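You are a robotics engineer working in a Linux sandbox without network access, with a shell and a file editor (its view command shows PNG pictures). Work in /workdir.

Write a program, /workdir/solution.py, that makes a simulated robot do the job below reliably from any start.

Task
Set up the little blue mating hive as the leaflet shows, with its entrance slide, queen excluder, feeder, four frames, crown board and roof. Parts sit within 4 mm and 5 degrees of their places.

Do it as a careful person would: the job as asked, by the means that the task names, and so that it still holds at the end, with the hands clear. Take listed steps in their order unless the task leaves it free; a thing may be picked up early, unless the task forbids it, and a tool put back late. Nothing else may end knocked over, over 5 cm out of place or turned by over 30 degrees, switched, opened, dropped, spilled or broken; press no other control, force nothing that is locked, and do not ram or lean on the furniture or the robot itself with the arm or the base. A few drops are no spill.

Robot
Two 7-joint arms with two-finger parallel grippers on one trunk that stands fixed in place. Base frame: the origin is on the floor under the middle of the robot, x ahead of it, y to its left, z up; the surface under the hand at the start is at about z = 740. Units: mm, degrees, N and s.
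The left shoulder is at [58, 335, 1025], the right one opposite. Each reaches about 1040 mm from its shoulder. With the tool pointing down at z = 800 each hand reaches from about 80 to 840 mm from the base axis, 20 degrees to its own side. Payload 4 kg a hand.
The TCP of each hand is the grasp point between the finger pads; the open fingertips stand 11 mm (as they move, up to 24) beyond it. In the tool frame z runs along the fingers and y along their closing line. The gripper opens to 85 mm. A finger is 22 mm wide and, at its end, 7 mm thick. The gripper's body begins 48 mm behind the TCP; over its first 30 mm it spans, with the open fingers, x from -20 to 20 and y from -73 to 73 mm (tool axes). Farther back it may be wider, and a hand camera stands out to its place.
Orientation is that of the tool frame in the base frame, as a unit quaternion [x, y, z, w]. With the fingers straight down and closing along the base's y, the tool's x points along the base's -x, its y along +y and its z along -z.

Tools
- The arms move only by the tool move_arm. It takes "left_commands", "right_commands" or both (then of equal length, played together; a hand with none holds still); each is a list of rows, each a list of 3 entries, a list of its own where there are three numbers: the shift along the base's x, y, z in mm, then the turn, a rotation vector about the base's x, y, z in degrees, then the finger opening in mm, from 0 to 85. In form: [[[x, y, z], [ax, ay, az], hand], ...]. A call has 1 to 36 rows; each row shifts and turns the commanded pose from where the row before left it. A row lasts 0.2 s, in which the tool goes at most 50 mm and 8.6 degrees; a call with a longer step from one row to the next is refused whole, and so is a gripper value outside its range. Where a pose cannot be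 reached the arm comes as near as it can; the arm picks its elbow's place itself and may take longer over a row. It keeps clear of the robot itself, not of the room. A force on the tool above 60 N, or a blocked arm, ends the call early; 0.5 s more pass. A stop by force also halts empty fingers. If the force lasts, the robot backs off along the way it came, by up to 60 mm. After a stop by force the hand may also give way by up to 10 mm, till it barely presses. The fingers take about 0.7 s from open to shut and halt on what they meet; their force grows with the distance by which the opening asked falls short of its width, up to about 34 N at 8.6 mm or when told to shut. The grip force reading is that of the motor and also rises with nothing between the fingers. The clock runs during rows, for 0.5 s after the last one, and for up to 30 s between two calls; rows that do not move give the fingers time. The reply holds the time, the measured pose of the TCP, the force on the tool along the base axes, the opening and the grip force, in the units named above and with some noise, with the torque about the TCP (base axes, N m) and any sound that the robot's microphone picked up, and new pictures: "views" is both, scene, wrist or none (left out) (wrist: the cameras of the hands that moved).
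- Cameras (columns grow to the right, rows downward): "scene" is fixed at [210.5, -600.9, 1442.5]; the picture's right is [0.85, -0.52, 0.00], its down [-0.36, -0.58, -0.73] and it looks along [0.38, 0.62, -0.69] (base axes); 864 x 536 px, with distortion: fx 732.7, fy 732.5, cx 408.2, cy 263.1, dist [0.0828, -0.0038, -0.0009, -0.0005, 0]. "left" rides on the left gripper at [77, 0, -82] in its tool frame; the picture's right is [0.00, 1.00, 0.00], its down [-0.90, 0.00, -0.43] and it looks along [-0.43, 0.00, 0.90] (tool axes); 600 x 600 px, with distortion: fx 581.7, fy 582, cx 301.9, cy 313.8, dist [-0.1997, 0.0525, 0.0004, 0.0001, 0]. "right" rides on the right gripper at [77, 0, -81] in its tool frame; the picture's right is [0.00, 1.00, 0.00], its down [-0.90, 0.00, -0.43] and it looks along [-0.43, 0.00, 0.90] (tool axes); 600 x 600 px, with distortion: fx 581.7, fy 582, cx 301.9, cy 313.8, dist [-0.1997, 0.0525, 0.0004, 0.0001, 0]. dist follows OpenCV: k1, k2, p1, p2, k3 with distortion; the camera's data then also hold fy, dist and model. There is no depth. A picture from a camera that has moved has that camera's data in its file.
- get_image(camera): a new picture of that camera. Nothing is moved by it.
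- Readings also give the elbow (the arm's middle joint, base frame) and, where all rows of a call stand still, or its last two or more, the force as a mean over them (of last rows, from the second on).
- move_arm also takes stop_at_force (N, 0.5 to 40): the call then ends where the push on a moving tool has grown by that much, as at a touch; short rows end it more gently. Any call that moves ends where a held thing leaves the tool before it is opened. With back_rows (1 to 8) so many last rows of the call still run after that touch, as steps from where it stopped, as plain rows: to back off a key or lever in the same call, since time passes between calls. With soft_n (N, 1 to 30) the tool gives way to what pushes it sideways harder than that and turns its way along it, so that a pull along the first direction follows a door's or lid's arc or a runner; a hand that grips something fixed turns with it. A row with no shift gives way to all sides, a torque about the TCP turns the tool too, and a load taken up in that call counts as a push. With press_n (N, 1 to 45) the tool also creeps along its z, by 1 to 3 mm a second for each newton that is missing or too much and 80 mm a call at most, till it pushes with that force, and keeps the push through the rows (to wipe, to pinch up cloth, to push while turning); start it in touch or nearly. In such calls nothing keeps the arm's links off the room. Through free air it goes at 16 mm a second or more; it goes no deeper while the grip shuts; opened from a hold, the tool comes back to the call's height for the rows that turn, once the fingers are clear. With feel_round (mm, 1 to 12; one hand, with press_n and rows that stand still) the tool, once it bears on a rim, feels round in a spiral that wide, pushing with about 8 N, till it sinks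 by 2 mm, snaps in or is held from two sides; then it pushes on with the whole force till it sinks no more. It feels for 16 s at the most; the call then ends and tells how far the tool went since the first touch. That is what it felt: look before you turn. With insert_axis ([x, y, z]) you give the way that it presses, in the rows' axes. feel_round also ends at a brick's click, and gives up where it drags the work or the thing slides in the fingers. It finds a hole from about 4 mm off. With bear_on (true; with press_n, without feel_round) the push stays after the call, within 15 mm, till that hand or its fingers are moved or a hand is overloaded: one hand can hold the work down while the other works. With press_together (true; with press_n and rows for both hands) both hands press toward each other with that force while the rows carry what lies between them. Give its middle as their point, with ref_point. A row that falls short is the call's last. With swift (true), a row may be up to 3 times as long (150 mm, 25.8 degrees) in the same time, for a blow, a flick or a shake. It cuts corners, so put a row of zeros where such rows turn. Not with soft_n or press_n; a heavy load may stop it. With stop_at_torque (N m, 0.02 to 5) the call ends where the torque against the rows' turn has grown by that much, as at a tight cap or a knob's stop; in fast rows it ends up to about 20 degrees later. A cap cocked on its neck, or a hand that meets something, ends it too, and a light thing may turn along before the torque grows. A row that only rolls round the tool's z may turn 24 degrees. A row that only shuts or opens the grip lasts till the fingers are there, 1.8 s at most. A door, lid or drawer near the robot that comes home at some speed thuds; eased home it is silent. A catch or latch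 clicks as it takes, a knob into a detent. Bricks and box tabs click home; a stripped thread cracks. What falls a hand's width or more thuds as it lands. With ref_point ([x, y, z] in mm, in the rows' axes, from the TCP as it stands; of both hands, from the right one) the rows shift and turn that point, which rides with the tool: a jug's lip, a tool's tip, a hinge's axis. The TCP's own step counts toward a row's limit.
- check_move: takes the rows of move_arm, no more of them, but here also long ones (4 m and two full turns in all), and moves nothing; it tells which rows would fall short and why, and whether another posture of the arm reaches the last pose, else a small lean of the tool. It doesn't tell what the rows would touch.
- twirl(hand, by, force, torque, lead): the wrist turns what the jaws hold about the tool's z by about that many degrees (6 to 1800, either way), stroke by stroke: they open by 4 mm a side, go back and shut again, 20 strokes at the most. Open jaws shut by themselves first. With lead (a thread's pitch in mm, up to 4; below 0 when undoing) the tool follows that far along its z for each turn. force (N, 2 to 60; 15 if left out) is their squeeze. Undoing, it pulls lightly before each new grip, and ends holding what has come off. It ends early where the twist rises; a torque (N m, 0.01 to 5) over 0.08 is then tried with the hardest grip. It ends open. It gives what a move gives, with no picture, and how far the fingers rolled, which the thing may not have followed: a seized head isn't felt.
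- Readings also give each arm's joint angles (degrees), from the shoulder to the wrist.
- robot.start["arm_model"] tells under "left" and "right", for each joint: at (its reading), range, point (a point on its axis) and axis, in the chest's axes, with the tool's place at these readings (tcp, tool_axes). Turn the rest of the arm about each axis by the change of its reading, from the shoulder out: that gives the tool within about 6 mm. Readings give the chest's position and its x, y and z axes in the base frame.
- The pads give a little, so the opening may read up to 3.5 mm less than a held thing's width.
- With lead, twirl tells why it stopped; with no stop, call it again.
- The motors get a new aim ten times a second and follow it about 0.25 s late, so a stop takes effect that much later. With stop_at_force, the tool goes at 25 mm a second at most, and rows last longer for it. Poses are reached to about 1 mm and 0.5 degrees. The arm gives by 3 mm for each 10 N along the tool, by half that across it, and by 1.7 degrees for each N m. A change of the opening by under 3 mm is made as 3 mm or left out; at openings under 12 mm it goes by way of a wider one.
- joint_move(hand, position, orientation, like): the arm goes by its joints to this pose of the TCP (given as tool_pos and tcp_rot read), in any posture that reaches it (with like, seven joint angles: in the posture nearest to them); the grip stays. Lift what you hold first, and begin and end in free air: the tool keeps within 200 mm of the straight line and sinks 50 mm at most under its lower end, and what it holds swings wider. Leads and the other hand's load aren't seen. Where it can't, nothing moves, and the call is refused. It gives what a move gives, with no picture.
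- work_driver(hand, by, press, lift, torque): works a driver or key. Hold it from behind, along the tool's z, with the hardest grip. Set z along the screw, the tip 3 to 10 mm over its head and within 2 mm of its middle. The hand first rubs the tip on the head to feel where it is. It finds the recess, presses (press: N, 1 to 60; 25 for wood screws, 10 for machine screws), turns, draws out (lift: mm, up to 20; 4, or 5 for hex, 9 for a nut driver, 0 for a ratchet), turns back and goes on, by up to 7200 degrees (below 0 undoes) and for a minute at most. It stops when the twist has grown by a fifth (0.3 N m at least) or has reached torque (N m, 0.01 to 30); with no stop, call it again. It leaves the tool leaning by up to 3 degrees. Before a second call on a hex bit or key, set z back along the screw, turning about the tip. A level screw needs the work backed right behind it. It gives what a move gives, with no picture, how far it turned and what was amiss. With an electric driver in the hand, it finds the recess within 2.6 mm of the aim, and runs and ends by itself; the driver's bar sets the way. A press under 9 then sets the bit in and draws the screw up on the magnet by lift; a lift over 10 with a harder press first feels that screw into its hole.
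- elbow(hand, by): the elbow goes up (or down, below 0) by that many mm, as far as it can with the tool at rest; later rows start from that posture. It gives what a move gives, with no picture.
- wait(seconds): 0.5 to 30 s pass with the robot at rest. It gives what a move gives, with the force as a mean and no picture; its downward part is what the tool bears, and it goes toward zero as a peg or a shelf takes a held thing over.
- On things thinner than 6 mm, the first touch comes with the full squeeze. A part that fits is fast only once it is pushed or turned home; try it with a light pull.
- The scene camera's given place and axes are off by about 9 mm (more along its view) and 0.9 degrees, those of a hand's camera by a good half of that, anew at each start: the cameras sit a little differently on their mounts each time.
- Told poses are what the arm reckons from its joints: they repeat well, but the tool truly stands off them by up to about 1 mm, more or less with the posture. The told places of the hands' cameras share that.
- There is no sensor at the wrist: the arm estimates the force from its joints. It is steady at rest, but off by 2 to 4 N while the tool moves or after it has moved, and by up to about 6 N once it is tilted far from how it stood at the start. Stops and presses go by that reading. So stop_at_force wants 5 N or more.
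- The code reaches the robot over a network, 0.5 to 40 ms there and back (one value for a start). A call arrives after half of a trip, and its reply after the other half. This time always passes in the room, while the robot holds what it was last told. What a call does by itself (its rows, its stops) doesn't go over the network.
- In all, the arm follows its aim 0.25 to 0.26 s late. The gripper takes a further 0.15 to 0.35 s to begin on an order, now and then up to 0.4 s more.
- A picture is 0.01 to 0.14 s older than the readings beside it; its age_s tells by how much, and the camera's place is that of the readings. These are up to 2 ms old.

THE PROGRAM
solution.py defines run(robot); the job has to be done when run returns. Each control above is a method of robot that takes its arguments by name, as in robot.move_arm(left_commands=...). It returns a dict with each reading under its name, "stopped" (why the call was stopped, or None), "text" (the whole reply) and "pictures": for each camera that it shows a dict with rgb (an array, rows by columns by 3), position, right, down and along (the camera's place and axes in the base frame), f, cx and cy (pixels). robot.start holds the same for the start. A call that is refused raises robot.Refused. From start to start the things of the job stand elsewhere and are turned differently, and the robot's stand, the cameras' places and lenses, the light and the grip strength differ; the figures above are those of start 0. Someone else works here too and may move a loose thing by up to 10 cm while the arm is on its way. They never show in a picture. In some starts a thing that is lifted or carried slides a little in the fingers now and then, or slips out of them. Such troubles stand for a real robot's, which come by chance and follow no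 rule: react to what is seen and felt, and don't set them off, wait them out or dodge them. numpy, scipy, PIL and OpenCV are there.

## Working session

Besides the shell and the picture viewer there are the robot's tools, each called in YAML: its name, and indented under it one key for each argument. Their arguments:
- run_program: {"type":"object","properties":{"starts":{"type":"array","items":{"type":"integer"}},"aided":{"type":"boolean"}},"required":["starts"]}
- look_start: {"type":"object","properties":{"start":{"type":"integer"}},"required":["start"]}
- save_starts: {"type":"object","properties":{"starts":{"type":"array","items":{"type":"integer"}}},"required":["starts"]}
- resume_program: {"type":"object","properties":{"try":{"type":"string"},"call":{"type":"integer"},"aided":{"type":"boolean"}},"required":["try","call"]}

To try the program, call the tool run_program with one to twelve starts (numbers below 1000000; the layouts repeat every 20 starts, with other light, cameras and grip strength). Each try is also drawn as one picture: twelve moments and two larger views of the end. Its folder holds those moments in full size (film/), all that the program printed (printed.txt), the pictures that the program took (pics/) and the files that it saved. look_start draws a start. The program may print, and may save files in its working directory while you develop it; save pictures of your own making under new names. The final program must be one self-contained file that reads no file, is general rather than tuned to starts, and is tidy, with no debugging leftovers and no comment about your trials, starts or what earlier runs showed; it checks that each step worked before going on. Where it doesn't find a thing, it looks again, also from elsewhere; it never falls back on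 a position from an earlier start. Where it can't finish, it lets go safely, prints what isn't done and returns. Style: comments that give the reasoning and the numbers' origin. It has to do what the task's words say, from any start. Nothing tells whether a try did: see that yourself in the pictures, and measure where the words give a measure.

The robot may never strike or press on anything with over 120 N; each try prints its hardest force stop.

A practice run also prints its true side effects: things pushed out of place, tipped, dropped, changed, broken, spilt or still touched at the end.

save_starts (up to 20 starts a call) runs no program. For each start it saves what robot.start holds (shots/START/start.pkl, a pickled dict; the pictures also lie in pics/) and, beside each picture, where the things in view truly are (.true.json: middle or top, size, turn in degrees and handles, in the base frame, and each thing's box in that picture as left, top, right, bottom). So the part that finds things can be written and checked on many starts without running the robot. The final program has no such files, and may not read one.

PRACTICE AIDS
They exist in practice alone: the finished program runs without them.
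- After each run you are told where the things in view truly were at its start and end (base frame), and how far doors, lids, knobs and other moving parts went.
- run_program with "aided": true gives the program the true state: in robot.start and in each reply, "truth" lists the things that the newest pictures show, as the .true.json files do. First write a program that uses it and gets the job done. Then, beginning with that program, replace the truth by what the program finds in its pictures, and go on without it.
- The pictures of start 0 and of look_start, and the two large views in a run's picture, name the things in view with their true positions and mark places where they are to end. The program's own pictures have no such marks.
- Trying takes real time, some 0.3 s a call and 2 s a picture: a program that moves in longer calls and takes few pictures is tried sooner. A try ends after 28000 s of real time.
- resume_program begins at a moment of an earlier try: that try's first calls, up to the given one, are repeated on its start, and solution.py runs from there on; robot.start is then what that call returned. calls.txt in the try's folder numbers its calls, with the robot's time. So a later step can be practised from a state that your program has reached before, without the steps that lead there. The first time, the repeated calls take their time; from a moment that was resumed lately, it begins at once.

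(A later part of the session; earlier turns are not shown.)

```bash
cd /workdir; cat src/c_view.py
```

```text
# ---------------------------------------------------------------- pictures

# Hue ranges (degrees) and least saturation of the paints, after white balance.
PAINTS = {'red': (-20, 10, 0.45), 'wood': (10, 58, 0.17), 'yellow': (42, 66, 0.42),
          'green': (85, 165, 0.2), 'blue': (192, 240, 0.42)}
WAYS = 8    # edge directions are told apart in this many steps


def sample(image, pixels):
    grid = pixels.astype(np.float32)
    return cv2.remap(image, grid[..., 0], grid[..., 1], cv2.INTER_LINEAR)


class View:
    """A picture from a hand's camera, with the poses of both hands at that moment."""

    def __init__(self, picture, arm):
        self.arm = arm
        self.hands = [(arm.shape.fingers, arm.pose), (arm.other.shape.boxes, arm.other.pose)]
        axes = np.column_stack([picture['right'], picture['down'], picture['along']])
        self.told = make_pose(Rotation.from_matrix(axes).as_matrix(), picture['position'])
        self.correction = np.eye(4)     # set where the view is tied to the hive
        self.focal = np.array([picture['f'], picture.get('fy', picture['f'])])
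        self.centre = np.array([picture['cx'], picture['cy']])
        self.dist = np.array(picture.get('dist', np.zeros(5)), float)
        self.size = np.array(picture['rgb'].shape[1::-1])
        self.rgb = cv2.GaussianBlur(picture['rgb'].astype(np.float32) / 255, (0, 0), 0.8)
        lab = cv2.cvtColor(self.rgb, cv2.COLOR_RGB2Lab)
        self.gx, self.gy = cv2.Sobel(lab, -1, 1, 0) / 8, cv2.Sobel(lab, -1, 0, 1) / 8
        self.paints = self.find_paints()
        self.maps = {}

    @property
    def camera(self):
        return self.correction @ self.told @ self.arm.mount_error

    def find_paints(self):
        """A mask for each paint. Table and boards are grey, which gives the white balance."""
        small, white = self.rgb[::4, ::4], np.ones(3, np.float32)
        for limit in (0.4, 0.2, 0.12):
            hsv = cv2.cvtColor(small * (white.mean() / white), cv2.COLOR_RGB2HSV)
            grey = (hsv[..., 1] < limit) & (hsv[..., 2] > 0.2) & (small.max(-1) < 0.95)
            white = np.median(small[grey], axis=0) if grey.any() else white
        if grey.mean() > 0.25 or not self.arm.whites:
            self.arm.whites.append(white / white.mean())
        white = np.median(self.arm.whites, axis=0)
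        hue, saturation, value = cv2.split(
            cv2.cvtColor(self.rgb / white, cv2.COLOR_RGB2HSV))
        masks = {name: ((hue - low) % 360 <= high - low) & (saturation > least) & (value > 0.1)
                 for name, (low, high, least) in PAINTS.items()}
        masks['grey'] = (saturation < 0.4) & (value > 0.1)
        masks['any'] = value >= 0
        return masks

    def pixels(self, points):
        """Where points given in the camera's frame appear."""
        k1, k2, p1, p2, k3 = self.dist.tolist()
        depth = np.maximum(points[..., 2], 1)
        x, y = points[..., 0] / depth, points[..., 1] / depth
        r = np.minimum(x * x + y * y, 1.0)
        radial = 1 + r * (k1 + r * (k2 + r * k3))
        return np.stack([x * radial + 2 * p1 * x * y + p2 * (r + 2 * x * x),
                         y * radial + 2 * p2 * x * y + p1 * (r + 2 * y * y)],
                        -1) * self.focal + self.centre

    def project(self, points):
        return self.pixels(apply(inv(self.camera), points))

    def on_level(self, pixels, height):
        """The points at this height that the pixels show."""
        plain = (np.asarray(pixels, float).reshape(-1, 1, 2) - self.centre) / self.focal
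        flat_ = cv2.undistortPoints(plain, np.eye(3), self.dist)[:, 0]
        camera = self.camera
        rays = np.c_[flat_, np.ones(len(flat_))] @ camera[:3, :3].T
        return camera[:3, 3] + rays * ((height - camera[2, 3]) / np.minimum(rays[:, 2:], -1e-3))

    def shows(self, pixels, border=6):
        return ((pixels > border) & (pixels < self.size - border)).all(-1)

    def blocked(self, points, blockers):
        """Which points are hidden by the hands or by the (shape, pose) blockers."""
        out = np.zeros(points.shape[:-1], bool)
        eye = self.camera[:3, 3]
        for boxes, pose in self.hands + [(shape.boxes, pose) for shape, pose in blockers]:
            back = inv(pose)
            start, ends = apply(back, eye), apply(back, points)
            bounds = np.c_[boxes[:, :, 0].min(0), boxes[:, :, 1].max(0)]
            behind = hidden(start, ends, [bounds], skin=-0.7) & ~out
            if behind.any():
                out[behind] = hidden(start, ends[behind], boxes, skin=-0.7)
        return out

    def evidence(self, blur):
        """Maps from -1 to 1: nearness of an edge for each direction, then each paint."""
        if blur not in self.maps:
            xx, yy, xy = (cv2.GaussianBlur((a * b).sum(-1), (0, 0), 1.0) for a, b in
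                          ((self.gx, self.gx), (self.gy, self.gy), (self.gx, self.gy)))
            angle = 0.5 * np.arctan2(2 * xy, xx - yy)
            strength = 100 * np.sqrt(np.hypot(xx - yy, 2 * xy))
            lines = cv2.Canny((strength * np.cos(angle)).astype(np.int16),
                              (strength * np.sin(angle)).astype(np.int16), 70, 150, L2gradient=True)
            maps = []
            for way in range(WAYS):
                alike = (lines > 0) & (np.abs(np.sin(angle - way * np.pi / WAYS)) < 0.33)
                distance = cv2.distanceTransform((~alike).astype(np.uint8), cv2.DIST_L2, 3)
                maps.append(np.exp(-0.5 * np.minimum(distance / blur, 6) ** 2))
            maps += [cv2.GaussianBlur(mask.astype(np.float32), (0, 0), blur / 2)
                     for mask in self.paints.values()]
            maps = 2 * np.array(maps + [maps[0] * 0 + 0.5], np.float16) - 1
            maps[:, [0, -1], :] = maps[:, :, [0, -1]] = 0   # outside the picture nothing is known
            self.maps[blur] = maps
        return self.maps[blur]

    def find_edges(self, pixels, normals, reach):
        """Offset along each normal to the likeliest colour edge, and that edge's strength."""
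        steps = np.arange(-reach - 1, reach + 1.1, 0.5)
        line = pixels[:, None] + steps[:, None] * normals[:, None]
        across = (normals[:, ::-1] * (1, -1))[:, None]
        slope = sum(sample(self.gx, line + k * across) * normals[:, 0, None, None]
                    + sample(self.gy, line + k * across) * normals[:, 1, None, None]
                    for k in (-2, 0, 2)) / 3
        slope = cv2.GaussianBlur(norm(slope, axis=2), (5, 1), 1.0)
        left, mid, right = slope[:, :-2], slope[:, 1:-1], slope[:, 2:]
        worth = (((mid >= left) & (mid > right)) * np.sqrt(np.minimum(mid, 8))
                 * np.exp(-1.5 * (steps[1:-1] / reach) ** 2))
        best = np.arange(len(pixels)), worth.argmax(1)
        left, mid, right = left[best], mid[best], right[best]
        offset = steps[1:-1][best[1]] + 0.25 * (left - right) / np.minimum(left - 2 * mid + right, -1e-6)
        return offset, mid * (worth[best] > 0)


# ---------------------------------------------------------------- fitting a shape to pictures

# How far (mm, degrees) a pose may stray from its first guess, along and about its own axes.
STANDING = (20, 20, 1.0, 0.3, 0.3, 10)
FREE = (10, 10, 10, 10, 10, 10)
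ARM_ERROR = 0.8     # the data sheet says that a tool stands up to about 1 mm off its told place


def match_edges(view, shape, pose, blockers, reach):
    """The shape's visible edge points, each with the nearest edge in the picture."""
    points = apply(pose, shape.edge_points)
    pixels = view.project(points)
    ways = view.project(points + shape.edge_ways @ pose[:3, :3].T) - pixels
    length = norm(ways, axis=1)
    seen = (view.shows(pixels) & (length > 0.25) & ~view.blocked(points, blockers)
            & ~hidden(apply(inv(pose), view.camera[:3, 3]), shape.edge_points, shape.boxes))
    if not seen.any():
        return np.zeros((0, 3)), np.zeros((0, 2)), np.zeros((0, 2)), np.zeros(0), np.zeros(0)
    normals = (ways[seen] / length[seen, None])[:, ::-1] * (1, -1)
    offset, strength = view.find_edges(pixels[seen], normals, reach)
    weight = np.minimum(strength / 3, 1) * (strength > 0.6)
    return shape.edge_points[seen], pixels[seen] + offset[:, None] * normals, normals, weight, offset


def solve(misfit, x, stray, scale):
    """One robust Gauss-Newton step that also keeps x within about stray of zero."""
    now = misfit(x)
    slope = np.column_stack([(misfit(x + 0.01 * e) - now) / 0.01 for e in np.eye(len(x))])
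    # Neighbouring edge points share their errors, so about ten count as one.
    prior = 3.0 / np.square(stray)
    step = np.zeros(len(x))
    for _ in range(5):
        weighted = slope.T / (1 + ((now + slope @ step) / scale) ** 2)
        step = -np.linalg.solve(weighted @ slope + np.diag(prior), weighted @ now + prior * x)
    return x + step


def edge_misfit(view, camera, pose, match):
    points, found, normals, weight, _ = match
    return weight * ((view.pixels(apply(inv(camera) @ pose, points)) - found) * normals).sum(1)


def refine(shape, views, pose, stray=STANDING, blockers=(), reaches=(6, 4, 3, 2)):
    """The pose near the given one at which the shape's edges fit the pictures best, and its support.

    Where there are several views, each may see the shape shifted by the arm's own error.
    """
    middle, x = shift(shape.middle), np.zeros(6 + 3 * len(views))
    stray = np.r_[stray, np.full(3 * len(views), ARM_ERROR if len(views) > 1 else 0.001)]

    def posed(p):
        mean = pose @ middle @ nudge(p[:6]) @ inv(middle)
        return [mean] + [shift(slip) @ mean for slip in p[6:].reshape(-1, 3)]

    for reach in reaches:
        matches = [match_edges(view, shape, seen, blockers, reach) for view, seen in zip(views, posed(x)[1:])]
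        x = solve(lambda p: np.concatenate([
            edge_misfit(view, view.camera, seen, match)
            for view, seen, match in zip(views, posed(p)[1:], matches)]), x, stray, reach / 4)
        x[6:] = np.clip(x[6:], -2.5 * ARM_ERROR, 2.5 * ARM_ERROR)
    return posed(x)[0], support(shape, views, posed(x)[1:], blockers)


def support(shape, views, poses, blockers=()):
    """How well each view bears its pose out: shares of edge points and of paint that agree."""
    edges, paint, painted = [], [], shape.skin[shape.colours == shape.paint]
    for view, pose in zip(views, poses):
        *_, weight, offset = match_edges(view, shape, pose, blockers, 4)
        edges += list((weight > 0) & (np.abs(offset) < 1.7))
        points = apply(pose, painted)
        pixels = view.project(points)
        seen = (view.shows(pixels) & ~view.blocked(points, blockers)
                & ~hidden(apply(inv(pose), view.camera[:3, 3]), painted, shape.boxes, 0.1))
        u, v = np.rint(pixels[seen]).astype(int).T
        paint += list(view.paints[shape.paint][v, u])
    # With the added counts a shape nearly out of sight fails, and hidden paint counts neither way.
    return sum(edges) / (len(edges) + 8), (sum(paint) + 1) / (len(paint) + 2)


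def merit(found):
    _, (edges, paint) = found
    return edges + 0.3 * paint


# ---------------------------------------------------------------- searching for a shape

def likeness(shape, views, rotations, places, blur, blockers=(), count=60):
    """Score each of n rotations at each of its k places (n, k, 3) by edges and paint."""
    pick = np.random.default_rng(0).permutation
    edge, skin = pick(len(shape.edge_points))[:2 * count], pick(len(shape.skin))[:2 * count]
    local = np.r_[shape.edge_points[edge], shape.skin[skin]]
    is_edge = np.arange(len(local)) < len(edge)
    turned = local @ rotations.transpose(0, 2, 1)
    ways = shape.edge_ways[edge] @ rotations.transpose(0, 2, 1)
    middle = places.mean(1)
    total = np.zeros(places.shape[:2])
    for view in views:
        maps, back = view.evidence(blur), inv(view.camera)
        names = list(view.paints) + ['']
        # What is hidden and how edges run hardly changes over the places of one rotation.
        eye = np.einsum('nij,ni->nj', rotations, view.camera[:3, 3] - middle)
        points = turned + middle[:, None]
        seen = ~hidden(eye[:, None], local, shape.boxes, 0.1) & ~view.blocked(points, blockers)
        run = view.project(points[:, is_edge] + ways) - view.project(points[:, is_edge])
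        channel = np.zeros(seen.shape, int)
        channel[:, is_edge] = np.rint(np.arctan2(run[..., 0], -run[..., 1]) * WAYS / np.pi) % WAYS
        channel[:, ~is_edge] = [WAYS + names.index(colour) for colour in shape.colours[skin]]
        weight = seen * np.where(is_edge, 1 / len(edge), 1 / len(skin))
        offsets = (turned @ back[:3, :3].T).astype(np.float32)
        origins = apply(back, places).astype(np.float32)
        batch = max(1, 200000 // (places.shape[1] * len(local)))
        for i in range(0, len(rotations), batch):
            part = slice(i, i + batch)
            pixels = view.pixels(origins[part, :, None] + offsets[part, None])
            u, v = np.moveaxis(np.clip(pixels + 0.5, 0, view.size - 1).astype(int), -1, 0)
            total[part] += (maps[channel[part, None], v, u] * weight[part, None]).sum(-1)
    return total / len(views)


def distinct(shape, poses, count):
    """The first poses that differ from each other."""
    kept = []
    for pose in poses:
        if len(kept) < count and all(
                norm(apply(pose, shape.middle) - apply(other, shape.middle)) > 12
                or gap(pose, other)[1] > 20 for other in kept):
            kept.append(pose)
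    return kept


def climb(shape, views, poses, spread, blockers=()):
    """Improve rough poses by random steps that shrink, along and about their own axes."""
    random = np.random.default_rng(0)
    poses, tries = np.array(poses), 40
    for size, blur in ((1, 6), (1, 6), (0.7, 6), (0.6, 3), (0.4, 3), (0.3, 3), (0.2, 3)):
        steps = random.normal(size=(len(poses), tries, 6)) * spread * size
        steps[:, 0] = 0
        middles = ((shape.middle + steps[..., :3]) @ poses[:, :3, :3].transpose(0, 2, 1)
                   + poses[:, None, :3, 3])
        rotations = Rotation.from_rotvec(steps[..., 3:].reshape(-1, 3), degrees=True).as_matrix()
        rotations = np.repeat(poses[:, :3, :3], tries, axis=0) @ rotations
        places = middles.reshape(-1, 3) - rotations @ shape.middle
        score = likeness(shape, views, rotations, places[:, None], blur, blockers).reshape(-1, tries)
        best = np.arange(len(poses)) * tries + score.argmax(1)
        poses[:, :3, :3], poses[:, :3, 3] = rotations[best], places[best]
    return list(poses[np.argsort(-score.max(1))])


def search(shape, views, rests, centre, radius, blockers=(), yaws=range(0, 180, 5)):
    """Poses of a shape that lies in one of the rests within radius of centre, the best first.

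    Each comes with its support. The shape's mark is tried near all pixels of the mark's paint.
    """
    rough = []
    for rest in rests:
        height = apply(rest, shape.mark)[2]
        cells = [np.zeros((0, 2))]
        for view in views:
            mask = cv2.dilate(view.paints[shape.paint].astype(np.uint8), np.ones((shape.halo,) * 2))
            pixels = np.argwhere(mask[::3, ::3])[:, ::-1] * 3
            if len(pixels):
                cells.append(np.rint(view.on_level(pixels, height)[:, :2] / 5) * 5)
        cells = np.unique(np.concatenate(cells), axis=0)
        cells = cells[norm(cells - centre[:2], axis=1) < radius + norm(shape.mark - shape.middle)]
        turns = np.array([(turn(Z, yaw) @ rest)[:3, :3] for yaw in yaws])
        tiles = np.floor((cells - cells.min(0, initial=1e9)) / 60)
        for tile in np.unique(tiles, axis=0):
            spots = cells[(tiles == tile).all(1)]
            places = np.c_[spots, np.full(len(spots), height)] - (turns @ shape.mark)[:, None]
            score = likeness(shape, views, turns, places, 6, blockers, count=30)
            for i in np.argsort(-score.max(1))[:6]:
                rough.append((score[i].max(), make_pose(turns[i], places[i, score[i].argmax()])))
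    rough = distinct(shape, [pose for _, pose in sorted(rough, key=lambda r: -r[0])], 20)
    if not rough:
        return []
    upright = all(lean_of(rest) < 1 for rest in rests)
    rough = climb(shape, views, rough, (3, 3, 0, 0, 0, 3) if upright else (3, 3, 3, 6, 6, 6), blockers)
    return sorted([refine(shape, views, pose, STANDING if upright else FREE, blockers)
                   for pose in distinct(shape, rough, 8)], key=merit, reverse=True)


def track(shape, views, pose, spread, blockers=()):
    """Find a shape again that is within spread (along and about its own axes) of a pose.

    Returns the pose and its support. Parallel edges are easily mixed up, so the search is
    repeated unless nearly all edges agree.
    """
    random, spread = np.random.default_rng(0), np.array(spread, float)
    found = [refine(shape, views, pose, spread, blockers)]
    for blur, enough in ((6, 0.91), (12, 0.85), (6, 0.8)):
        if max(found, key=merit)[1][0] > enough:
            break
        turns = np.array([(pose @ nudge(np.r_[0, 0, 0, spread[3:] * random.uniform(-1, 1, 3)]))[:3, :3]
                          for _ in range(24)])
        middles = apply(pose, shape.middle + spread[:3] * random.uniform(-1, 1, (24, 150, 3)))
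        places = middles - (turns @ shape.middle)[:, None]
        score = likeness(shape, views, turns, places, blur, blockers)
        rough = [make_pose(turns[i], places[i, score[i].argmax()]) for i in np.argsort(-score.max(1))[:6]]
        found += [refine(shape, views, guess, spread, blockers)
                  for guess in climb(shape, views, rough, np.minimum(spread / 3, 3), blockers)[:3]]
    return max(found, key=merit)


def calibrate(arm, views, hive):
    """Fit the camera's true place on the hand together with the hive's pose.

    The views are rolled against each other, so the two cannot be traded for one another.
    """
    alone = [track(HIVE, [view], hive, (18, 18, 10, 1, 1, 3))[0] for view in views]
    matches = [match_edges(view, HIVE, pose, (), 2) for view, pose in zip(views, alone)]
    hive = flat(*hive[:2, 3], TABLE, yaw_of(hive))
    # Unknown are the camera's error (sized as in the data sheet), the hive's, and the arm's per view.
    stray = np.r_[4, 4, 6, 0.4, 0.4, 0.4, 20, 20, 0.3, 0.03, 0.03, 10, ([ARM_ERROR] * 3 + [0.1] * 3) * len(views)]
    x = np.zeros(len(stray))
    for scale in (8, 2, 1, 0.5):
        x = solve(lambda p: np.concatenate([
            edge_misfit(view, view.told @ nudge(p[:6]), hive @ nudge(p[6:12]) @ nudge(slip), match)
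            for view, match, slip in zip(views, matches, p[12:].reshape(-1, 6))]), x, stray, scale)
    arm.mount_error = nudge(x[:6])
    return hive @ nudge(x[6:12])
```

```bash
cd /workdir; cat src/d_arm.py src/e_bench.py
```

```text
# ---------------------------------------------------------------- the arms

CAMERA_PLACE = np.array([77.0, 0.0, -82.0])     # in the tool frame, from the data sheet
CAMERA_ALONG = unit([-0.43, 0.0, 0.90])
TOUCH = 8.0     # N; a push counts as a touch only well above the force estimate's 2 to 4 N error
FELL_SHORT = 'it fell short'


class Arm:
    """One arm: what it can reach, its moves and its camera."""

    def __init__(self, robot, side):
        self.robot, self.side = robot, side
        self.sign = 1 if side == 'left' else -1
        model = robot.start['arm_model'][side]
        points = np.array(model['point']) + robot.start['chest position']
        self.shoulder = np.r_[points[0, :2], points[1, 2]]
        self.upper, self.fore = norm(points[3] - points[1]), norm(points[5] - points[3])
        self.hand_length = norm(np.subtract(model['tcp'], model['point'][5]))
        self.limits = np.array(model['range'])
        self.mount_error, self.whites = np.eye(4), []
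        self.other = self.load = None   # the other arm; the Thing in this hand
        self.note(robot.start)
        self.jaw = 85.0     # the opening asked for

    def note(self, reply):
        side = self.side
        self.pose = make_pose(Rotation.from_quat(reply[side + '_tcp_rot']).as_matrix(),
                              reply[side + '_tool_pos'])
        self.opening, self.joints = reply[side + '_opening'], reply[side + '_joint angles']
        self.force = np.array(reply[side + '_force'])
        if self.load:
            self.load.pose = self.pose @ self.load.in_hand

    @property
    def shape(self):
        return hand_shape(round(self.opening))

    def wrist_of(self, pose):
        return pose[:3, 3] - self.hand_length * pose[:3, 2]

    def forearm(self, wrist):
        """The first four joint angles that put the wrist at a point with the elbow up, and the
        way that the forearm then stands."""
        reach = wrist - self.shoulder
        bend = np.arccos(np.clip((reach @ reach - self.upper ** 2 - self.fore ** 2)
                                 / (2 * self.upper * self.fore), -1, 1))
        pitch = (np.arctan2(norm(reach[:2]), reach[2])
                 - np.arctan2(self.fore * np.sin(bend), self.upper + self.fore * np.cos(bend)))
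        swing, pitch, bend = np.degrees([np.arctan2(reach[1], reach[0]), pitch, bend])
        return [-self.sign * swing, pitch, 0, bend], turn(Z, swing) @ turn(Y, pitch + bend)

    def posture(self, pose):
        """Joint angles that reach the pose with the elbow up, and the degrees they have to spare."""
        joints, forearm = self.forearm(self.wrist_of(pose))
        wrist = inv(forearm) @ pose @ turn(Z, 180)
        joints = np.r_[joints, np.degrees([self.sign * np.arctan2(wrist[1, 2], wrist[0, 2]),
                                           np.arccos(np.clip(wrist[2, 2], -1, 1)),
                                           self.sign * np.arctan2(wrist[2, 1], -wrist[2, 0])])]
        # A nearly straight elbow or wrist counts as a limit too: the arm loses a freedom there.
        spare = min(*(joints - self.limits[:, 0]), *(self.limits[:, 1] - joints),
                    joints[3] - 18, joints[5] - 12)
        return joints, spare

    def spare(self, *poses):
        return min(self.posture(pose)[1] for pose in poses)

    def route(self, start, goal):
        """Poses from start to goal: the wrist goes straight and its three joints turn evenly,
        so that none of them comes nearer to its limit than at the two ends."""
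        ends = np.array([np.r_[self.wrist_of(pose), self.posture(pose)[0][4:]] for pose in (start, goal)])
        change = ends[1] - ends[0]
        count = int(2 + max(norm(change[:3]) / 35, norm(change[3:]) / 6))
        return [shift(wrist) @ self.forearm(np.array(wrist))[1] @ turn(Z, self.sign * swing) @ turn(Y, bend)
                @ turn(Z, self.sign * roll + 180) @ shift(0, 0, self.hand_length)
                for *wrist, swing, bend, roll in np.linspace(*ends, count)[1:]]

    def move(self, *poses, step=40.0, swing=8.0, **options):
        """Go in straight lines through the poses. Returns why it stopped early, or None."""
        rows = []
        for last, pose in zip((self.pose, *poses), poses):
            way, roll = pose[:3, 3] - last[:3, 3], rotation_vector(pose @ inv(last))
            count = int(max(1, np.ceil(norm(way) / step), np.ceil(norm(roll) / swing)))
            rows += [[(way / count).tolist(), (roll / count).tolist(), float(self.jaw)]] * count
        for i in range(0, len(rows), 36):
            reply = self.robot.move_arm(**{self.side + '_commands': rows[i:i + 36]}, **options)
            self.note(reply)
            if reply['stopped']:
                return reply['stopped']
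        distance, angle = gap(self.pose, poses[-1])
        return FELL_SHORT if distance > 5 or angle > 3 else None

    def settle(self, pose):
        """Go exactly to a pose near by; the joints' friction leaves a single move 1 mm off."""
        for _ in range(3):
            distance, angle = gap(self.pose, pose)
            if distance > 0.5 or angle > 0.25:
                stopped = self.move(pose, step=10, swing=3)
                if stopped:
                    raise Trouble(f'the {self.side} arm was stopped: {stopped}')

    def feel_to(self, goal, step=4.0):
        """Go slowly along a straight line until a touch. Returns why it stopped early, or None.

        The line is cut into stretches, and each makes up for the error of the one before.
        """
        start, length = self.pose, gap(self.pose, goal)[0]
        for part in [d / length for d in (4, length - 18) if 3 < d < length - 3] + [1]:
            stopped = self.move(between(start, goal, part), step=step, swing=2, stop_at_force=TOUCH)
            if stopped:
                return stopped
        return None

    def grip(self, opening):
        self.jaw = opening
        self.move(self.pose)

    def holds(self, width):
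        """The pads give by up to 3.5 mm; empty fingers read under 1 mm."""
        return self.opening > max(1, width - 4)

    def outline(self):
        """The corners of the hand and of its load, in the tool frame."""
        corners = self.shape.corners
        if self.load:
            corners = np.r_[corners, apply(self.load.in_hand, self.load.shape.corners)]
        return corners

    def over(self, pose, level):
        """The pose, raised so that hand and load are above a level."""
        return lifted(pose, max(0, level - apply(pose, self.outline())[:, 2].min()))

    def way_to(self, goal, level):
        """Poses that lead up, and across above a level to over the goal."""
        start = self.over(self.pose, level)
        return [start] + [self.over(pose, level) for pose in self.route(start, self.over(goal, level))]

    def swing_to(self, pose):
        """Go by the joints into the elbow-up posture, in free air. False if there is no way."""
        like = np.clip(self.posture(pose)[0], self.limits[:, 0], self.limits[:, 1])
        try:
            self.note(self.robot.joint_move(
                hand=self.side, position=pose[:3, 3].tolist(), like=like.tolist(),
                orientation=Rotation.from_matrix(pose[:3, :3]).as_quat().tolist()))
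        except self.robot.Refused:
            return False
        return True

    def travel(self, goal, level):
        """Go up, across above a level, and down to a pose."""
        step = 28 if self.load else 45
        usual = np.abs(self.posture(self.pose)[0] - self.joints).max() < 50
        stopped = self.move(*self.way_to(goal, level), step=step) if usual else FELL_SHORT
        if stopped == FELL_SHORT:
            # A joint move may sink by 50 mm on its way.
            self.move(self.over(self.pose, level + 60), step=step)
            if not self.swing_to(self.over(goal, level + 60)):
                self.swing_to(self.over(self.rest_pose(), level + 60))
            stopped = self.move(*self.way_to(goal, level), step=step)
        if not stopped and gap(self.pose, goal)[0] > 3:
            stopped = self.move(goal, step=20)
        if stopped:
            raise Trouble(f'the {self.side} arm was stopped: {stopped}')

    def view(self):
        return View(self.robot.get_image(camera=self.side)['pictures'][self.side], self)

    def heading(self, point):
        """The direction in which a point lies from the shoulder, in degrees."""
        return np.degrees(np.arctan2(point[1] - self.shoulder[1], point[0] - self.shoulder[0]))

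    def looking_at(self, point, distance, side, tilt, lean):
        """A tool pose whose camera looks at a point.

        The camera stands off toward the heading side, tilt degrees from the vertical; with the
        fingers straight down that is 25. The whole hand then leans outward by lean, for reach.
        """
        outward = turn(Z, self.heading(point))[:3, 0]
        pose = (turn(np.cross(outward, Z), lean)
                @ tool_pose((0, 0, 0), -Z, turn(Z, side)[:3, 0]) @ turn(Y, 25 - tilt))
        return shift(point - apply(pose, CAMERA_PLACE + distance * CAMERA_ALONG)) @ pose

    def rest_pose(self):
        return tool_pose((400, self.sign * 470, 1050), -Z, X)


# ---------------------------------------------------------------- what is where

class Thing:
    """A thing on the table, as far as it is known.

    A part has a seat, its pose in the hive. Its lead lists the offsets from the seat at which it
    is lined up by sight on its way in.
    """

    def __init__(self, shape, seat=None, lead=()):
        self.shape, self.name, self.seat, self.lead = shape, shape.name, seat, lead
        self.pose = self.in_hand = self.grip = None
        self.seated = False

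    def seats(self, hive):
        """Its seats in the base frame: all parts but the slide fit either way round."""
        return [hive @ self.seat @ turn(Z, yaw) for yaw in (0, 180)[:1 if self.shape is SLIDE else 2]]

    def lining_up(self, hive, seat):
        return [shift(hive[:3, :3] @ offset) @ seat for offset in self.lead]


class Bench:
    """The two arms and all things on the table; finds and follows them with the hands' cameras."""

    def __init__(self, robot):
        self.left, self.right = self.arms = Arm(robot, 'left'), Arm(robot, 'right')
        self.left.other, self.right.other = self.right, self.left
        self.hive = Thing(HIVE)
        self.fittings_board, self.parts_board = Thing(FITTINGS_BOARD), Thing(PARTS_BOARD)
        # Each first lead brings the part's foot about 14 mm over what it has to pass. The slide
        # comes down outside the wall and then in over its rails, 40 mm above its seat.
        self.slide = Thing(SLIDE, shift(-45.2, -58.1, 12), [(0, -12, 114), (0, -4, 50)])
        self.excluder = Thing(EXCLUDER, shift(40.3, 0, 12), [(0, 0, 112)])
        self.feeder = Thing(FEEDER, shift(71.2, 0, 12), [(0, 0, 114)])
        self.frames = [Thing(FRAME, shift(x, 0, 21), [(0, 0, 105)]) for x in (-76, -45, -14, 17)]
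        self.crown = Thing(CROWN, shift(0, 0, RIM), [(0, 0, 24)])
        self.roof = Thing(ROOF, shift(0, 0, 92), [(0, 0, 57)])
        self.parts = [self.slide, self.excluder, self.feeder, *self.frames, self.crown, self.roof]
        self.things = [self.hive, self.fittings_board, self.parts_board, *self.parts]

    def scene(self, *without):
        """Shape and pose of all known things but these."""
        return [(t.shape, t.pose) for t in self.things if t.pose is not None and t not in without
                and not (t is self.crown and t.seated)]

    def top(self):
        """A level 13 mm above all that stands on the table."""
        tops = [apply(pose, shape.corners)[:, 2].max()
                for shape, pose in self.scene(self.left.load, self.right.load)]
        return max([TABLE + RIM + 1, *tops]) + 13

    def put_hive(self, pose):
        """Note the hive's pose; the parts in it go along."""
        for part in self.parts:
            if part.seated:
                part.pose = pose @ inv(self.hive.pose) @ part.pose
        self.hive.pose = pose

    def room(self, tool, opening, *without):
        """How far a hand at this pose stays from the table, the leaflet and the things."""
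        hand = hand_shape(opening)
        x, _, z = apply(tool, hand.corners).T
        least = min(z.min() - TABLE, clearance(hand, tool, self.scene(*without)))
        if self.fittings_board.pose is not None:
            # The leaflet's easel stands behind the boards; it leans back by 30 degrees, 265 high.
            ahead = self.fittings_board.pose[0, 3] + 165 - x
            least = min(least, np.maximum(0.87 * ahead + 0.5 * (z - TABLE), z - TABLE - 265).min())
        return least

    # ------------------------------------------------------------ moving about

    def go(self, arm, goal):
        """Travel to a pose; the other arm makes way first if it is idle and in the way."""
        other = arm.other
        way = [goal, *arm.way_to(goal, self.top())[:0:-2]]
        if not other.load and min(clearance(arm.shape, pose, [(other.shape, other.pose)]) for pose in way) < 30:
            self.rest(other)
        arm.travel(goal, self.top())

    def rest(self, arm):
        if gap(arm.pose, arm.rest_pose())[0] > 20:
            arm.travel(arm.rest_pose(), self.top())

    def take_viewpoint(self, arm, point, distance, side=None, tilt=0, avoid=()):
        """Bring the camera to the free viewpoint that is nearest to the one asked for.

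        side is the camera's heading from the point; left out, it is on the arm's far side.
        """
        side = arm.heading(point) if side is None else side
        if arm.other.load:
            avoid = [*avoid, (arm.other.shape, arm.other.pose), (arm.other.load.shape, arm.other.load.pose)]
        choices = itertools.product(range(-20, 51, 10), (0, 40, 90), (0, -20, 20, -45, 45))
        for lean, farther, aside in sorted(choices, key=lambda c: abs(c[0]) + c[1] / 4 + abs(c[2]) / 2):
            pose = arm.looking_at(np.asarray(point, float), distance + farther, side + aside, tilt, lean)
            if (arm.spare(pose, arm.over(pose, self.top())) > 5 and self.room(pose, 85) > 25
                    and apply(pose, hand_shape(85).corners)[:, 2].min() > self.top() - 30
                    and clearance(hand_shape(85), pose, avoid) > 35):
                if gap(arm.pose, pose)[0] > 2:
                    arm.jaw = 85.0
                    self.go(arm, pose)
                return True
        return False

    def look(self, arm, point, distance, *angles):
        """Pictures of a point, one for each (side from the arm's far side, tilt) in reach."""
        return [arm.view() for side, tilt in angles or [(0, 0)]
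                if self.take_viewpoint(arm, point, distance, arm.heading(point) + side, tilt)]

    def nearer_arm(self, point):
        free = [arm for arm in self.arms if not arm.load]
        return min(free, key=lambda arm: norm(point[:2] - arm.shoulder[:2]))

    # ------------------------------------------------------------ finding things

    def accept(self, thing, pose, shares, expected=False):
        """Take a fitted pose as the thing's if the pictures bear it out and no twin is there.

        Where the thing was expected, good edges are enough: shade and glare can spoil its paint.
        """
        edges, paint = shares
        paint = 1 if expected and edges > 0.8 else paint
        twins = [t for t in self.frames if t is not thing and t.pose is not None and thing in self.frames]
        if edges < 0.7 or paint < (0.15 if thing.shape in (SLIDE, EXCLUDER) else 0.45) or any(
                clearance(FRAME, pose, [(FRAME, twin.pose)]) < -2 for twin in twins):
            return False
        if thing is self.hive:
            self.put_hive(flat(*pose[:2, 3], TABLE, yaw_of(pose)) if lean_of(pose) < 1.2 else pose)
        else:
            thing.pose = pose if thing in self.parts else flat(*pose[:2, 3], TABLE, yaw_of(pose))
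        return True

    def follow(self, thing, views, spread):
        """Find a thing again within spread of where it is thought to be."""
        if thing.pose is None or not views:
            return False
        return self.accept(thing, *track(thing.shape, views, thing.pose, spread, self.scene(thing)), True)

    def spot(self, thing, views, centre, radius, fallen=False):
        """Search pictures for a thing: as it stands, or else lying in any way."""
        shape, blockers = thing.shape, self.scene(thing)
        level = TABLE if thing in (self.hive, self.fittings_board, self.parts_board) else BOARD
        step = 10 if shape is SLIDE else 5
        yaws = range(0, 360 if fallen or shape in (SLIDE, HIVE, COVERED_HIVE) else 180, step)
        if shape in (FITTINGS_BOARD, PARTS_BOARD):
            yaws = range(-120, -59, 3)
        kinds = [([shift(0, 0, level)], yaws)]
        if shape is SLIDE or fallen:
            kinds = [([shape.resting(down, level - 3) for down in shape.stable_sides()], yaws)]
        if fallen:
            kinds.append(([shape.resting(down, level) for down in all_round(60)], range(0, 360, 15)))
        return any(self.accept(thing, *found) for rests, yaws in kinds if views
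                   for found in search(shape, views, rests, centre, radius, blockers, yaws))

    def find(self, thing, near=None):
        """Look for a thing near where it was, then all over the table; end with a close look."""
        near = np.r_[(apply(thing.pose, thing.shape.middle) if near is None else near)[:2], BOARD + 30]
        grid = [np.array([x, y, BOARD + 30]) for x in (440, 660) for y in (-480, -240, 0, 240, 480)]
        for point in [near] + sorted(grid, key=lambda p: norm(p - near)):
            arm = self.nearer_arm(point)
            views = self.look(arm, point, 400, (0, 0), (90, 25), (-90, 25))
            movable = thing in self.parts
            if ((self.follow(thing, views, (10, 10, 10, 8, 8, 8)) or self.spot(thing, views, point, 200)
                 or (movable and self.spot(thing, views, point, 200, fallen=True)))
                    and self.confirm(thing)):
                return
        thing.pose = None if movable else thing.pose
        raise Trouble(f'the {thing.name} was not found')

    def confirm(self, thing):
        """Look at a thing closely from two or three sides."""
        point = apply(thing.pose, thing.shape.middle)
        distance = 220 + 0.8 * np.ptp(thing.shape.corners, axis=0).max()
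        views = self.look(self.nearer_arm(point), point, distance, (0, 0), (100, 30), (-100, 30))
        return self.follow(thing, views, (5, 5, 5, 4, 4, 4))

    def see_hive(self, views):
        """Update the hive's pose and tie the views to it, which cancels each camera's own error."""
        if not self.follow(self.hive, views, (8, 8, 1, 0.4, 0.4, 3)):
            before = self.hive.pose
            if not self.spot(self.hive, views, before[:3, 3], 130):
                self.find(self.hive)
            if gap(before, self.hive.pose)[0] > 12:
                return False
        for view in views:
            seen, _ = refine(self.hive.shape, [view], self.hive.pose, (2, 2, 2, 0.4, 0.4, 0.6),
                             self.scene(self.hive))
            view.correction = self.hive.pose @ inv(seen) @ view.correction
        return True

    def survey(self):
        """Calibrate both cameras on the hive and find all things."""
        self.rest(self.left)
        for point in ((560, 0, TABLE + 60), (480, 100, TABLE + 60), (600, -150, TABLE + 60)):
            point = np.array(point)
            if self.spot(self.hive, self.look(self.right, point, 430), point, 230) and all(
                    self.calibrated(arm) for arm in (self.right, self.left)):
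                break
        else:
            raise Trouble('the hive was not found')
        self.rest(self.left)

        # The fittings lie to the right of the hive, the crown board and the roof to its left.
        point = np.array([540, self.hive.pose[1, 3] - 300, BOARD])
        if not self.spot(self.fittings_board, self.look(self.right, point, 480), point, 200):
            self.find(self.fittings_board, point)
        board = self.fittings_board.pose
        point = board[:3, 3] + (0, 0, 30)
        views = self.look(self.right, point, 400, (100, 20), (0, 0), (-100, 20))
        racked = [*self.frames, self.excluder]
        for part, rack in zip(racked, RACKS):
            part.pose = board @ rack
        lost = [part for part in racked if not self.follow(part, views, (4, 6, 1, 2, 1, 2))]
        for part in [self.feeder, *lost, self.slide]:
            if not (self.spot(part, views, point, 230) and (part is not self.slide or self.confirm(part))):
                self.find(part, point)

        point = point + (0, 585, 0)
        views = self.look(self.left, point, 430, (0, 0), (100, 20))
        for thing in (self.roof, self.crown, self.parts_board):
            if not self.spot(thing, views, point, 100 if thing is self.parts_board else 230):
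                self.find(thing, point)

    def calibrated(self, arm):
        point = self.hive.pose[:3, 3] + (0, 0, 90)
        # Views from two distances tell a shifted camera from a turned one.
        views = joined(self.look(arm, point, distance, angles) for distance, angles in (
            (330, (115, 25)), (200, (0, 15)), (280, (-115, 25))))
        if len(views) < 2:
            return False
        # The far views come first: in them the hive is found most surely.
        pose = calibrate(arm, views, calibrate(arm, views[::2], self.hive.pose))
        # Only the grooves and the landing board tell the hive's two ends apart.
        ways = [refine(HIVE, views, way) for way in (pose, pose @ turn(Z, 180))]
        return self.accept(self.hive, *max(ways, key=merit))
```

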